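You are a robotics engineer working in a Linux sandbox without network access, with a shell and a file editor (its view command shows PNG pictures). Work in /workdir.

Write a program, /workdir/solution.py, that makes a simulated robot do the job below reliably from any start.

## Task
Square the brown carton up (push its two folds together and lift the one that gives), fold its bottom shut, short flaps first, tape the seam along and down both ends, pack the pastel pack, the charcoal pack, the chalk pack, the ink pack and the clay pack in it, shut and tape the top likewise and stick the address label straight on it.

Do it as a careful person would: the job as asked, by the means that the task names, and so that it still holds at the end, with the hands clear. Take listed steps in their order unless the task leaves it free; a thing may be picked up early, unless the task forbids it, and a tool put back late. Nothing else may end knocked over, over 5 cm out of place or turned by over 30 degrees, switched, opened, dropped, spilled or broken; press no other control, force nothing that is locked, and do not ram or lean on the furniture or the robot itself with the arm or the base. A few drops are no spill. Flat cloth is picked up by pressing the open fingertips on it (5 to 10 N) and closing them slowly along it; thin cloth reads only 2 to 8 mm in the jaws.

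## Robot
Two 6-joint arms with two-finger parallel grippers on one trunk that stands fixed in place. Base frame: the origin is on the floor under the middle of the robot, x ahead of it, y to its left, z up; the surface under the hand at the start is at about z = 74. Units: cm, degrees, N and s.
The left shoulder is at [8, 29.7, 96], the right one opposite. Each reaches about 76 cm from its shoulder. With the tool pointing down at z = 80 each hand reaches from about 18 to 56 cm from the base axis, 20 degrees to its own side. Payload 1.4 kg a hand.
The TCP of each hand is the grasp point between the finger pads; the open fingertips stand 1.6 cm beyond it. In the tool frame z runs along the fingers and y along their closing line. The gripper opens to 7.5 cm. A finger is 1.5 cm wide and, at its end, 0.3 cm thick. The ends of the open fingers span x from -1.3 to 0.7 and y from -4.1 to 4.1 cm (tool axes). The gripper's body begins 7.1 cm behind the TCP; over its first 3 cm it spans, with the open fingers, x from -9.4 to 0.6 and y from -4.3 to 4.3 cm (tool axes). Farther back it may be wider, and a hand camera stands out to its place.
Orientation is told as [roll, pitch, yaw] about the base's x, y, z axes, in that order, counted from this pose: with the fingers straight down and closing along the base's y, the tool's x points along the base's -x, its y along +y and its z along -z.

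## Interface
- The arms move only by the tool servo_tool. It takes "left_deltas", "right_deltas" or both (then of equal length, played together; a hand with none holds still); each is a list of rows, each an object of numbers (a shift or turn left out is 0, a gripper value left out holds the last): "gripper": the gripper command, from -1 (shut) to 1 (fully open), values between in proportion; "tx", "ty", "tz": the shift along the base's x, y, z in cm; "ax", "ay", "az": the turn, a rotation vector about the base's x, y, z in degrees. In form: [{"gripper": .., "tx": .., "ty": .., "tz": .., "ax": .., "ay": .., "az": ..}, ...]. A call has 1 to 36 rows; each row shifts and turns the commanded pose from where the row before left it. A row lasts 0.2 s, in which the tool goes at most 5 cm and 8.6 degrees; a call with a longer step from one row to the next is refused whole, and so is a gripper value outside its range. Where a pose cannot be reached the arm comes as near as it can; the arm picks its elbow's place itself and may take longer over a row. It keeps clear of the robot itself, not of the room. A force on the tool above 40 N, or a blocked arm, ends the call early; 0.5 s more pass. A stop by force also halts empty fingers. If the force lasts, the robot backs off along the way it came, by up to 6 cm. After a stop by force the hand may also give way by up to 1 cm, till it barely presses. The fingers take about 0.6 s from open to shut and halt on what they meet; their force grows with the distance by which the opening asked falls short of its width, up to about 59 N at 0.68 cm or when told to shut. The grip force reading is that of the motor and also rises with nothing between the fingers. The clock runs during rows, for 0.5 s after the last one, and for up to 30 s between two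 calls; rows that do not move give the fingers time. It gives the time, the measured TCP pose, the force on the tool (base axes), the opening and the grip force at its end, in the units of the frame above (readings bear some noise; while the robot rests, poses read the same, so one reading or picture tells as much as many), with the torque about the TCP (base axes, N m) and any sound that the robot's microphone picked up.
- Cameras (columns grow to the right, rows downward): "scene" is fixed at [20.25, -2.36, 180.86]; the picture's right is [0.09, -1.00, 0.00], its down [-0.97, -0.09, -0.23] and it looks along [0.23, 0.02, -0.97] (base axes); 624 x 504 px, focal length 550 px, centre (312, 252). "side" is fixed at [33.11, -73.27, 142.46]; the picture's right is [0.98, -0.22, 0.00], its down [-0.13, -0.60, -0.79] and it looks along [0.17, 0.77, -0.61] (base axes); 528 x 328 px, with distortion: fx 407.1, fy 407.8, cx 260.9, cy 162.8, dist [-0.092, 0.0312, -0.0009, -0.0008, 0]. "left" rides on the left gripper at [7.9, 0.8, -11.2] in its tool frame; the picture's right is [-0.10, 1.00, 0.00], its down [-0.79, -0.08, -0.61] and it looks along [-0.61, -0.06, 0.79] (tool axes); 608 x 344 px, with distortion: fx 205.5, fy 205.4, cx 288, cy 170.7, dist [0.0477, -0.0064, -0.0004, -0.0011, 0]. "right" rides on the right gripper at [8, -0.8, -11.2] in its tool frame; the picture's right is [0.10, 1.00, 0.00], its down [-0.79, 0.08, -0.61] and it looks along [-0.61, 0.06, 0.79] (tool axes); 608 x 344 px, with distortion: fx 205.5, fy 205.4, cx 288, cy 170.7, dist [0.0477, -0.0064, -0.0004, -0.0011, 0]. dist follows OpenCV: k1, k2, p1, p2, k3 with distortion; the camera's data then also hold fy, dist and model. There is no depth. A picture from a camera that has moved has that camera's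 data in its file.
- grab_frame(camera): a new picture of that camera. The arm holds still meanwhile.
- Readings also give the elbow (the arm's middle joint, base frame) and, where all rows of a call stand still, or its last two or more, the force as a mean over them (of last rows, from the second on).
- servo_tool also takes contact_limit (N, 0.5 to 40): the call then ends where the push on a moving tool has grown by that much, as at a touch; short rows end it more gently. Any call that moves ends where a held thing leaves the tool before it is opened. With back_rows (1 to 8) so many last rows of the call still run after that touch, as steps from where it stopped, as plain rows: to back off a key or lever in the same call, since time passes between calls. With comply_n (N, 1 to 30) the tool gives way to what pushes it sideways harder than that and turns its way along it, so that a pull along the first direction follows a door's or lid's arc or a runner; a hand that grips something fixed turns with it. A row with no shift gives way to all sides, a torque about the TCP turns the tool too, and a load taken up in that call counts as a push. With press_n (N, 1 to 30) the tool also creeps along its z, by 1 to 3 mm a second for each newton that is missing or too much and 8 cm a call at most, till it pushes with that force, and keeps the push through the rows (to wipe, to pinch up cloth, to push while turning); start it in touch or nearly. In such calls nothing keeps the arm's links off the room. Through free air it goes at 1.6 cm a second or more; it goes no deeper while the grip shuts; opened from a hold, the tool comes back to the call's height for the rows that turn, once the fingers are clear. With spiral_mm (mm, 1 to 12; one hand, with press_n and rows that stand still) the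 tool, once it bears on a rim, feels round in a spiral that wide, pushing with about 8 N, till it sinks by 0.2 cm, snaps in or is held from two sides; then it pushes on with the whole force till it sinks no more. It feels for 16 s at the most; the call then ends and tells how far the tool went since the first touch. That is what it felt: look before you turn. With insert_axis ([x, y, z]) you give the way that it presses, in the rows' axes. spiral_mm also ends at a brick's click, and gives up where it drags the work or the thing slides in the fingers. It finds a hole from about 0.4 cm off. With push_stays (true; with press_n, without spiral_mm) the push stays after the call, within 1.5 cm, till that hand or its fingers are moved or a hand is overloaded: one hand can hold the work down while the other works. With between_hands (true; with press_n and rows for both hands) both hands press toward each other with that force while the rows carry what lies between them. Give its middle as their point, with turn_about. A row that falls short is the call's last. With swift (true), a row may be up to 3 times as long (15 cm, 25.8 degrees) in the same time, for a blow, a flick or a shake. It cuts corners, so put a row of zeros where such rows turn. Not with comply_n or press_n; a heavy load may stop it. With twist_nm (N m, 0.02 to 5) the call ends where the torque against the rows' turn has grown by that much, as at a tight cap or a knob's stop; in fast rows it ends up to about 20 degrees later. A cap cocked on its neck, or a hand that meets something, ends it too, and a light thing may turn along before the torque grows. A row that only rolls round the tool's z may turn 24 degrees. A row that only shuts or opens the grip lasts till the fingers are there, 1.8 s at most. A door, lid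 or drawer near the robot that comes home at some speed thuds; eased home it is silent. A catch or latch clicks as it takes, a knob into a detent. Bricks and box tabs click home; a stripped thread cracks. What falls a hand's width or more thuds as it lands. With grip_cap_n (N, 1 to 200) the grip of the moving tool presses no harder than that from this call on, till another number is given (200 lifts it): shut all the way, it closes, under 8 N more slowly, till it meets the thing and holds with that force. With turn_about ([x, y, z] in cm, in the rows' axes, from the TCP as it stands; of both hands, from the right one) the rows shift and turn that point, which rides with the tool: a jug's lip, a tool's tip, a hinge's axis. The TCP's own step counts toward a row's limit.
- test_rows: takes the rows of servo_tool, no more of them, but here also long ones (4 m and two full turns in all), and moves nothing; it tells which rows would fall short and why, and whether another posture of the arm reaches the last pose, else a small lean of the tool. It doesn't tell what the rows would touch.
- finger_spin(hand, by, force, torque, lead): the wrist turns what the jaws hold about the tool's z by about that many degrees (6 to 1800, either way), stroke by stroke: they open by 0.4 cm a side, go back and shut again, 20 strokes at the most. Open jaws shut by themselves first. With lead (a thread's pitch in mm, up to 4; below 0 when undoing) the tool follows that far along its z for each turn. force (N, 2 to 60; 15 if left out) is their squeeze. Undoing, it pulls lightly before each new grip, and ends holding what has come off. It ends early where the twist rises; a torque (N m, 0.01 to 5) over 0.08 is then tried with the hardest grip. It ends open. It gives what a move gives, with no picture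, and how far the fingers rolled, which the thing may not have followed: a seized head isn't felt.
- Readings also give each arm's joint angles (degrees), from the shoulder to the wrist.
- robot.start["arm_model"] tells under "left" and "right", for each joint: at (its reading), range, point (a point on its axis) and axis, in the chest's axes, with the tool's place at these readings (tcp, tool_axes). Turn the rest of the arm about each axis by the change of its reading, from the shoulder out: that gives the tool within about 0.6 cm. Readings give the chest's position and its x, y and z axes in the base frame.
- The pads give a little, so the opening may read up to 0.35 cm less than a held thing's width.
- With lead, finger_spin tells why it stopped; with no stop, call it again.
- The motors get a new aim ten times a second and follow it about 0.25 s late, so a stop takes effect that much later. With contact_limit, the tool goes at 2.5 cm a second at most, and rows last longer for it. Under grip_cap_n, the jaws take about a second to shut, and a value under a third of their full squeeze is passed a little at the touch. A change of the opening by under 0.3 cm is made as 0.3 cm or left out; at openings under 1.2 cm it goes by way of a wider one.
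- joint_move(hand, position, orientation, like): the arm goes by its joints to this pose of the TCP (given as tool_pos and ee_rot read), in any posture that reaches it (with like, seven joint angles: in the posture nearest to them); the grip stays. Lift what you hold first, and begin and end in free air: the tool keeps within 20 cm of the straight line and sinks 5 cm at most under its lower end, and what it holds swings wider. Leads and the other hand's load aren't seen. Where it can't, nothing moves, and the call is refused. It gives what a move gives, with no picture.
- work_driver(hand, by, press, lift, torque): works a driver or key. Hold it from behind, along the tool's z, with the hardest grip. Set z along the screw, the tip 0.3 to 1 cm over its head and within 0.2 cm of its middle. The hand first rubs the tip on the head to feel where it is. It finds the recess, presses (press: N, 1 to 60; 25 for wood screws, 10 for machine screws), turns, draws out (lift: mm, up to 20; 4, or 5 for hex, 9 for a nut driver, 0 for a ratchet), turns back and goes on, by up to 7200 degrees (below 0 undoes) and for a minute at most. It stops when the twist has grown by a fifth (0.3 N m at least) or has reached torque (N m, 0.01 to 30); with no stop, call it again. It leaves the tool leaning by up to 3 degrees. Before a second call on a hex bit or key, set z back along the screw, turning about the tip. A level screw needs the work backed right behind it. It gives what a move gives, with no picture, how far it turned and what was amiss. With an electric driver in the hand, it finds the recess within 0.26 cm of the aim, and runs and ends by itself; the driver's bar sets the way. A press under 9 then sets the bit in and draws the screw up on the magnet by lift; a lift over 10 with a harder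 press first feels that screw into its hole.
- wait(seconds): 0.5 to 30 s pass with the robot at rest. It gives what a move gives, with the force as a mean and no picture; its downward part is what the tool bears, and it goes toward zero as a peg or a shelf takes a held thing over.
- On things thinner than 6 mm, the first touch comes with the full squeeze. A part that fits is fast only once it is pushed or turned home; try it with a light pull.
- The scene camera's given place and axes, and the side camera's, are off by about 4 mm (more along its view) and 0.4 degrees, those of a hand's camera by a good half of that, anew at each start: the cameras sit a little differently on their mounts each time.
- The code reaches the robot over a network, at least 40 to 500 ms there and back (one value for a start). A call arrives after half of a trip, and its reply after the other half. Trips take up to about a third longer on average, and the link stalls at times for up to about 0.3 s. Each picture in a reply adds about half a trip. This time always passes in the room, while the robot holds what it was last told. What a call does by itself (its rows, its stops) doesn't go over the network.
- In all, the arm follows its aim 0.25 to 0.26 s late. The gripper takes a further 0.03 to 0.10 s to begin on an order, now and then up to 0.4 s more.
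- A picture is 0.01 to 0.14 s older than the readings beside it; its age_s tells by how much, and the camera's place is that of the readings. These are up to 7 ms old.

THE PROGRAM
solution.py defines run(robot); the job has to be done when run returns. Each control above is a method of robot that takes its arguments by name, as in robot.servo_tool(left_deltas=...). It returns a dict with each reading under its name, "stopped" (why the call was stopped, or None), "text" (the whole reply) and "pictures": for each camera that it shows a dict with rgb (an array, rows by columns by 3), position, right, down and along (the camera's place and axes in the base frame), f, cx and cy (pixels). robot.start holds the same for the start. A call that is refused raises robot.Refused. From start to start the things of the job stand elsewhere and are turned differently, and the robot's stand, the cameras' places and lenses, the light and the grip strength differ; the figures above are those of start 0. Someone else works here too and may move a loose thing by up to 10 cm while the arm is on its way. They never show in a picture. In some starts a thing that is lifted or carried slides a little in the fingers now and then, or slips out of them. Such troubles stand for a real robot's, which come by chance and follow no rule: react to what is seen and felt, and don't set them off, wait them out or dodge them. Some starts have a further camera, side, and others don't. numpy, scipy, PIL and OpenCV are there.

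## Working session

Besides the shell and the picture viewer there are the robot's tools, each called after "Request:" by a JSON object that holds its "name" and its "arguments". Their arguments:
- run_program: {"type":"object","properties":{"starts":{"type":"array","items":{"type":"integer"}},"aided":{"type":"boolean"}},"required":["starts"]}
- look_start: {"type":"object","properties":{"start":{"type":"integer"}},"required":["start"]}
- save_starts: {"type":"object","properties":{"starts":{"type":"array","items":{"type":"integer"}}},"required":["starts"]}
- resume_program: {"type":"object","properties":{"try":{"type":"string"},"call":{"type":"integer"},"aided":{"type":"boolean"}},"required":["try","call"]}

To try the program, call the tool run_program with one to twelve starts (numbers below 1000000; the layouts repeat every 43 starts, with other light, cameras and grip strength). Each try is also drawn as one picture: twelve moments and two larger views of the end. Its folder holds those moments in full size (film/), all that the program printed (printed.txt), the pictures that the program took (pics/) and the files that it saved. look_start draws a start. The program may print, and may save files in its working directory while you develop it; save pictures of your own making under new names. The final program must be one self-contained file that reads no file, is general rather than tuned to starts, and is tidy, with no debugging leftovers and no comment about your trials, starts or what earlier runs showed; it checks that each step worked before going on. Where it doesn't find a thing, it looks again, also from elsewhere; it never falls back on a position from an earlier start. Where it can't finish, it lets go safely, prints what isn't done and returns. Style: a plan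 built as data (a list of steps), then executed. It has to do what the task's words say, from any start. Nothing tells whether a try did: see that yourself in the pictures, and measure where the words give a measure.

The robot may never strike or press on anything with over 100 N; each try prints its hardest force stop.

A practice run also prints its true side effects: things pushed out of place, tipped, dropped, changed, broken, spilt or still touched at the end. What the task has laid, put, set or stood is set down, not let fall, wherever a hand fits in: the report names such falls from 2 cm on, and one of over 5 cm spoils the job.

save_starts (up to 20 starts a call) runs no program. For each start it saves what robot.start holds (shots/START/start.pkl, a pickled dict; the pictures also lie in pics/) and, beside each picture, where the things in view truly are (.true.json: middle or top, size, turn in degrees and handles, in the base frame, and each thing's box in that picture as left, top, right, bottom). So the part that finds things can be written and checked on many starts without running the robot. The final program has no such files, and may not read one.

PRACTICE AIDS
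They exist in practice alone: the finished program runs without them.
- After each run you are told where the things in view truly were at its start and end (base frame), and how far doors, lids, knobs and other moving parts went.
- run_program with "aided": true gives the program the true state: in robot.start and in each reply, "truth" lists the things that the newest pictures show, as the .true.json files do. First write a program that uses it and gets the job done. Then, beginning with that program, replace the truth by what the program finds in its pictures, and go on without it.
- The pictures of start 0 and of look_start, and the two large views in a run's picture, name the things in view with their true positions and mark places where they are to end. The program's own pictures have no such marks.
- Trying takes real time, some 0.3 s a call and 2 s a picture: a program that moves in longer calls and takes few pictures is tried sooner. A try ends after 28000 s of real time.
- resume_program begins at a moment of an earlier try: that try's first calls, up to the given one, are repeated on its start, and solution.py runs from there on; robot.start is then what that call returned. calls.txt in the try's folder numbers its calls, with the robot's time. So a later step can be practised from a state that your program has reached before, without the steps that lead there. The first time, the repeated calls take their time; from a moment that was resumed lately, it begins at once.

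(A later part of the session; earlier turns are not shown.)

```bash
cd /workdir && ls && cat parts/p0_head.py && cat parts/p1_motion.py
```

```text
dev
mont.py
parts
pics
runs
shots
solution.py
st.py
start0
v
"""Squares up, tapes, packs, shuts and labels the brown carton.

Lengths are in cm, angles in degrees and forces in N, in the robot's base frame.
A pose is a pair (point, rotation matrix).
"""
import cv2
import numpy as np
from scipy.optimize import least_squares, minimize
from scipy.spatial.transform import Rotation

X, Y, Z = np.eye(3)
DOWN = np.diag([-1.0, 1.0, -1.0])
SIDE = {"left": 1, "right": -1}
TABLE = 74.0


class Failed(Exception):
    """A step did not work."""


def vec(*values):
    return np.array(values, float)


def norm(v):
    return np.linalg.norm(v, axis=-1)


def unit(v):
    return v / norm(v)[..., None]


def sin(degrees):
    return np.sin(np.radians(degrees))


def cos(degrees):
    return np.cos(np.radians(degrees))


def heading(v):
    return np.degrees(np.arctan2(v[..., 1], v[..., 0]))


def wrap(degrees, period=360):
    return (degrees + period / 2) % period - period / 2


def turn(axis, degrees):
    return Rotation.from_rotvec(np.multiply.outer(np.radians(degrees), unit(axis))).as_matrix()


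def turn_between(a, b):
    return Rotation.from_matrix(b @ a.T).as_rotvec(degrees=True)


def frame(z, x):
    """The rotation whose z axis is z and whose x axis is nearest to x."""
    z = unit(z)
    y = unit(np.cross(z, x))
    return np.stack([np.cross(y, z), y, z], -1)


def at_height(point, z):
    return vec(point[0], point[1], z)


def shifted(pose, by):
    return pose[0] + by, pose[1]


def backed(pose, by):
    """The pose drawn back along its fingers."""
    return pose[0] - by * pose[1][:, 2], pose[1]


def placing(spot, point, rotation):
    """The pose that puts a spot given in tool axes on a point."""
    return point - rotation @ spot, rotation


# ---------------------------------------------------------------- the arms

UPPER_ARM, FOREARM, WRIST, HAND, HAND_OFFSET, ELBOW_KINK = 26.4, 25.22, 7.4, 16.63, 4.4, 13.76
JOINT_LOW, JOINT_HIGH = vec(-148, -88, 22, -88, 2, -118), vec(173, 118, 175, 88, 178, 118)
JOINT_STIFFNESS = vec(80, 80, 80, 10, 10, 10) * 100
OPEN = 7.5


def arm_base(hand):
    return vec(6, 30 * SIDE[hand], 96)


def forward(hand, q):
    """Tool point, tool axes and the chain shoulder, elbow, wrist, hand for joint angles (..., 6)."""
    s = SIDE[hand]
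    q1, q2, q3, q4, q5, q6 = (q[..., i, None] for i in range(6))
    out = cos(q1) * X - s * sin(q1) * Y
    side = np.cross(Z, out)
    shoulder = arm_base(hand) + 2 * out
    elbow = shoulder + UPPER_ARM * (sin(q2) * out + cos(q2) * Z)
    wrist = elbow + FOREARM * (sin(q2 + q3 - ELBOW_KINK) * out + cos(q2 + q3 - ELBOW_KINK) * Z)
    link = sin(q2 + q3 + q4) * out + cos(q2 + q3 + q4) * Z
    root = wrist + WRIST * link
    z = sin(q5) * link - s * cos(q5) * side
    across = sin(q5) * side + s * cos(q5) * link
    y = cos(q6) * across - s * sin(q6) * np.cross(z, across)
    x = np.cross(y, z)
    return root + HAND * z + HAND_OFFSET * x, np.stack([x, y, z], -1), (shoulder, elbow, wrist, root)


def inverse(hand, point, rotation):
    """Joint angles for poses, and how many degrees they keep from the arm's limits."""
    s = SIDE[hand]
    x, y, z = (rotation[..., i] for i in range(3))
    d = point - HAND * z - HAND_OFFSET * x - arm_base(hand)
    out = unit(d * (1, 1, 0))
    side = np.cross(Z, out)
    swing = np.degrees(np.arcsin(np.clip((z * side).sum(-1), -1, 1)))
    pitch = np.degrees(np.arctan2(-z[..., 2], (z * out).sum(-1)))
    link = cos(pitch)[..., None] * out - sin(pitch)[..., None] * Z
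    u, v = (d * out).sum(-1) - 2 - WRIST * cos(pitch), d[..., 2] + WRIST * sin(pitch)
    span = np.hypot(u, v)
    bend = np.degrees(np.arccos(np.clip((span ** 2 - UPPER_ARM ** 2 - FOREARM ** 2) / (2 * UPPER_ARM * FOREARM), -1, 1)))
    q2 = np.degrees(np.arctan2(u, v) - np.arctan2(FOREARM * sin(bend), UPPER_ARM + FOREARM * cos(bend)))
    q3 = bend + ELBOW_KINK
    across = cos(swing)[..., None] * side - sin(swing)[..., None] * link
    roll = np.degrees(np.arctan2((np.cross(across, y) * z).sum(-1), (across * y).sum(-1)))
    q = np.stack([-s * heading(d), q2, q3, pitch - q2 - q3 + 90, 90 + s * swing, -s * roll], -1)
    beyond = np.maximum(span - UPPER_ARM - FOREARM, 0)
    return q, np.minimum(q - JOINT_LOW, JOINT_HIGH - q).min(-1) - 10 * beyond


def pushing(hand, pose, spot, force):
    """The aim with which the soft joints bring a spot of the tool to bear with this force at this pose."""
    q = inverse(hand, *pose)[0]
    point, rotation, _ = forward(hand, q + np.vstack([np.zeros(6), 0.01 * np.eye(6)]))
    spots = point + rotation @ spot
    torque = (spots[1:] - spots[0]) @ force / np.radians(0.01)
    return forward(hand, np.clip(q + np.degrees(torque / JOINT_STIFFNESS), JOINT_LOW + 1, JOINT_HIGH - 1))[:2]


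def hand_balls(width):
    """Balls (x, y, z, radius) in tool axes that fill the gripper and its camera."""
    finger = [(-0.3, 0.2, 1.0, 0.6), (-0.6, 0.3, -0.8, 1.0), (-2.2, 0.3, -1.0, 0.7), (-0.8, 0.7, -3.2, 1.3),
              (-3.8, 0.5, -3.4, 1.2), (-1.0, 0.9, -5.8, 1.5), (-4.0, 0.8, -5.8, 1.5), (-6.6, 0.6, -6.0, 1.3)]
    balls = [(x, s * (y + width / 2), z, r) for x, y, z, r in finger for s in (-1, 1)]
    balls += [(x, y, -8.8, 1.8) for x in (-1.2, -4.4, -7.6) for y in (-3, 0, 3)]
    balls += [(-4.4, 0, -12.5, 3.3), (1.5, 0, -12, 1.0), (4.5, 0, -12, 1.0), (8.5, 0, -12.2, 2.0)]
    return np.array(balls)


def arm_balls(hand, q, balls):
    """Centres (..., n, 3) and radii (n) of the balls of a whole arm."""
    point, rotation, (shoulder, elbow, wrist, root) = forward(hand, q)
    motor = root + 5.2 * np.cross(unit(root - wrist), unit(np.cross(Z, wrist - arm_base(hand))))
    links = [elbow + f * (wrist - elbow) for f in (0, 0.25, 0.5, 0.75, 1)] + [root, motor, (shoulder + elbow) / 2]
    tool = point[..., None, :] + balls[:, :3] @ np.swapaxes(rotation, -1, -2)
    return np.concatenate([np.stack(links, -2), tool], -2), np.r_[5, 4, 3.6, 3.6, 4, 4, 3.4, 4.5, balls[:, 3]]


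def block(centre, half, rotation=np.eye(3)):
    return vec(*centre), rotation, vec(*half)


def block_distance(solid, points):
    centre, rotation, half = solid
    d = np.abs((points - centre) @ rotation) - half
    return norm(np.maximum(d, 0)) + np.minimum(d.max(-1), 0)


def between(a, b, count):
    spin = turn_between(a[1], b[1])
    return [(a[0] + f * (b[0] - a[0]), Rotation.from_rotvec(f * spin, degrees=True).as_matrix() @ a[1])
            for f in np.arange(1, count + 1) / count]


class Rig:
    """Moves the arms, and knows what they must keep clear of."""

    def __init__(self, robot):
        self.robot, self.reading = robot, robot.start
        self.aim = {hand: self.pose(hand) for hand in SIDE}
        self.load = {hand: np.zeros((0, 4)) for hand in SIDE}
        self.solids = {"table": block((80, 0, TABLE - 5), (70, 120, 5)), "mount": block((-5, 0, 86), (20, 45, 3)),
                       "mast": block((-4, 0, 130), (3, 3, 45))}
        self.random = np.random.default_rng(0)

    def pose(self, hand):
        rotation = Rotation.from_euler("xyz", self.reading[hand + "_ee_rot"], degrees=True).as_matrix()
        return vec(*self.reading[hand + "_tool_pos"]), rotation @ DOWN

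    def spot(self, hand, spot):
        point, rotation = self.pose(hand)
        return point + rotation @ spot

    def width(self, hand):
        return self.reading[hand + "_width"]

    def force(self, hand):
        return vec(*self.reading[hand + "_force"])

    def call(self, control, **arguments):
        reply = getattr(self.robot, control)(**arguments)
        if "left_tool_pos" in reply:
            self.reading = reply
        return reply

    def wait(self, seconds):
        self.call("wait", seconds=seconds)

    def play(self, paths, widths=None, hold=0, **options):
        """Runs the hands through lists of poses, a row each. Tells why they stopped, if they did."""
        count = max(len(path) for path in paths.values()) + hold
        paths = {hand: path + path[-1:] * (count - len(path)) for hand, path in paths.items()}
        for first in range(0, count, 36):
            deltas = {}
            for hand, path in paths.items():
                rows = deltas[hand + "_deltas"] = []
                for pose in path[first:first + 36]:
                    step = np.r_[pose[0] - self.aim[hand][0], turn_between(self.aim[hand][1], pose[1])]
                    rows.append(dict(zip(("tx", "ty", "tz", "ax", "ay", "az"), step.round(4).tolist())))
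                    self.aim[hand] = pose
                if first == 0 and hand in (widths or {}):
                    rows[0]["gripper"] = float(np.clip(2 * widths[hand] / OPEN - 1, -1, 1))
            reply = self.call("servo_tool", **deltas, **options)
            stop = reply["stopped"] or ("out of reach" if "out of reach" in reply["text"] else None)
            if stop:
                self.aim.update({hand: self.pose(hand) for hand in paths})
                return stop
        return None

    def follow(self, ways, speed=3.0, spin=7.0, **options):
        """Moves the hands together on straight lines through lists of poses."""
        paths = {hand: [self.aim[hand]] for hand in ways}
        for goals in zip(*ways.values()):
            count = 1
            for hand, goal in zip(ways, goals):
                last = paths[hand][-1]
                joints = np.abs(inverse(hand, *goal)[0] - inverse(hand, *last)[0]).max()
                count = max(count, norm(goal[0] - last[0]) / speed, norm(turn_between(last[1], goal[1])) / spin, joints / 9)
            for hand, goal in zip(ways, goals):
                paths[hand] += between(paths[hand][-1], goal, int(np.ceil(count - 1e-6)))
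        return self.play({hand: path[1:] for hand, path in paths.items()}, **options)

    def line(self, hand, *poses, width=None, **options):
        return self.follow({hand: poses}, widths=None if width is None else {hand: width}, **options)

    def shift(self, hand, by, **options):
        return self.line(hand, shifted(self.aim[hand], by), **options)

    def grip(self, hand, width, **options):
        return self.line(hand, self.aim[hand], width=width, hold=3, **options)

    def settle(self, hand, point, within=0.2, tries=2):
        """Takes out what friction and load leave between the tool and a point."""
        for _ in range(tries):
            error = point - self.pose(hand)[0]
            if norm(error) > within:
                self.shift(hand, error, hold=1)

    def clearance(self, hand, q, width=None, ignore=(), other=True):
        """The least gap between an arm, with its load, and the solids and the other arm."""
        balls = np.vstack([hand_balls(self.width(hand) if width is None else width), self.load[hand]])
        centres, radii = arm_balls(hand, q, balls)
        gaps = [(block_distance(solid, centres) - radii).min(-1) for name, solid in self.solids.items()
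                if not name.startswith(ignore)]
        if other:
            far = "right" if hand == "left" else "left"
            balls = np.vstack([hand_balls(self.width(far)), self.load[far]])
            others, sizes = arm_balls(far, inverse(far, *self.pose(far))[0], balls)
            squares = (centres ** 2).sum(-1)[..., None] + (others ** 2).sum(-1) - 2 * centres @ others.T
            gaps.append((np.sqrt(np.maximum(squares, 0)) - radii[:, None] - sizes).min((-1, -2)) - 1)
        return np.min(gaps, 0)

    def route(self, hand, goal, width, ignore):
        """Joint angles through which an arm gets to a pose with room to spare."""
        (start, _), (end, margin) = inverse(hand, *self.aim[hand]), inverse(hand, *goal)
        if margin < 0:
            raise Failed(f"the {hand} arm cannot reach {goal[0].round()}")
        ends = self.clearance(hand, np.array([start, end]), width, ignore)
        f = np.linspace(0, 1, 25)
        wanted = np.minimum(3, np.minimum(ends[0] - 0.3 + 8 * f, ends[1] - 0.3 + 8 * (1 - f)))
        mix = np.array([np.interp(f, (0, 1 / 3, 2 / 3, 1), row) for row in np.eye(4)]).T
        best, cost, spread = start + np.linspace(0, 1, 4)[:, None] * (end - start), np.inf, 0
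        for spread in (0, 15, 25, 25, 15, 30, 10, 20, 10, 30, 10, 5):
            ways = best + np.zeros((60 if spread else 1, 1, 1))
            ways[:, 1:3] += spread * self.random.normal(size=(len(ways), 1, 6)) * (0.7, 1, 1, 1, 1, 0.5)
            ways[:, 1:3] += spread * self.random.normal(size=(len(ways), 2, 6)) * 0.4
            ways[:, 1:3] = np.clip(ways[:, 1:3], JOINT_LOW + (5, 60, 8, 2, 8, 0), JOINT_HIGH - (5, 5, 4, 2, 8, 0))
            lack = np.maximum(wanted - self.clearance(hand, mix @ ways, width, ignore), 0).max(-1)
            costs = 400 * lack + np.abs(np.diff(ways, axis=1)).max(-1).sum(-1)
            if costs.min() < cost:
                best, cost, short = ways[costs.argmin()], costs.min(), lack[costs.argmin()]
            if short < 0.2:
                break
        if short > 2:
            raise Failed(f"the {hand} arm finds no free way to {goal[0].round()}")
        return best

    def travel(self, hand, goal, width=None, ignore=(), speed=4.6, spin=8.0, hold=0):
        """Moves a hand through free air, round what is in the way."""
        way = self.route(hand, goal, None if width is None else max(width, self.width(hand)), ignore)
        f = np.linspace(0, 3, 241)
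        q = np.array([np.interp(f, range(4), joint) for joint in way.T]).T
        points, rotations, _ = forward(hand, q)
        spins = Rotation.from_matrix(rotations[1:] @ np.swapaxes(rotations[:-1], 1, 2)).magnitude()
        rows = np.max([norm(np.diff(points, axis=0)) / speed, np.degrees(spins) / spin, np.abs(np.diff(q, axis=0)).max(1) / 10], 0)
        rows = np.r_[0, np.cumsum(rows * np.interp(f[1:], (0, 0.3, 2.6, 3), (1.6, 1, 1, 1.8)) + 1e-6)]
        marks = np.interp(np.linspace(0, rows[-1], int(rows[-1]) + 2)[1:], rows, f)
        points, rotations, _ = forward(hand, np.array([np.interp(marks, range(4), joint) for joint in way.T]).T)
        stop = self.play({hand: list(zip(points, rotations))}, None if width is None else {hand: width}, hold)
        if stop:
            raise Failed(f"the {hand} arm was stopped on its way: {stop}")
```

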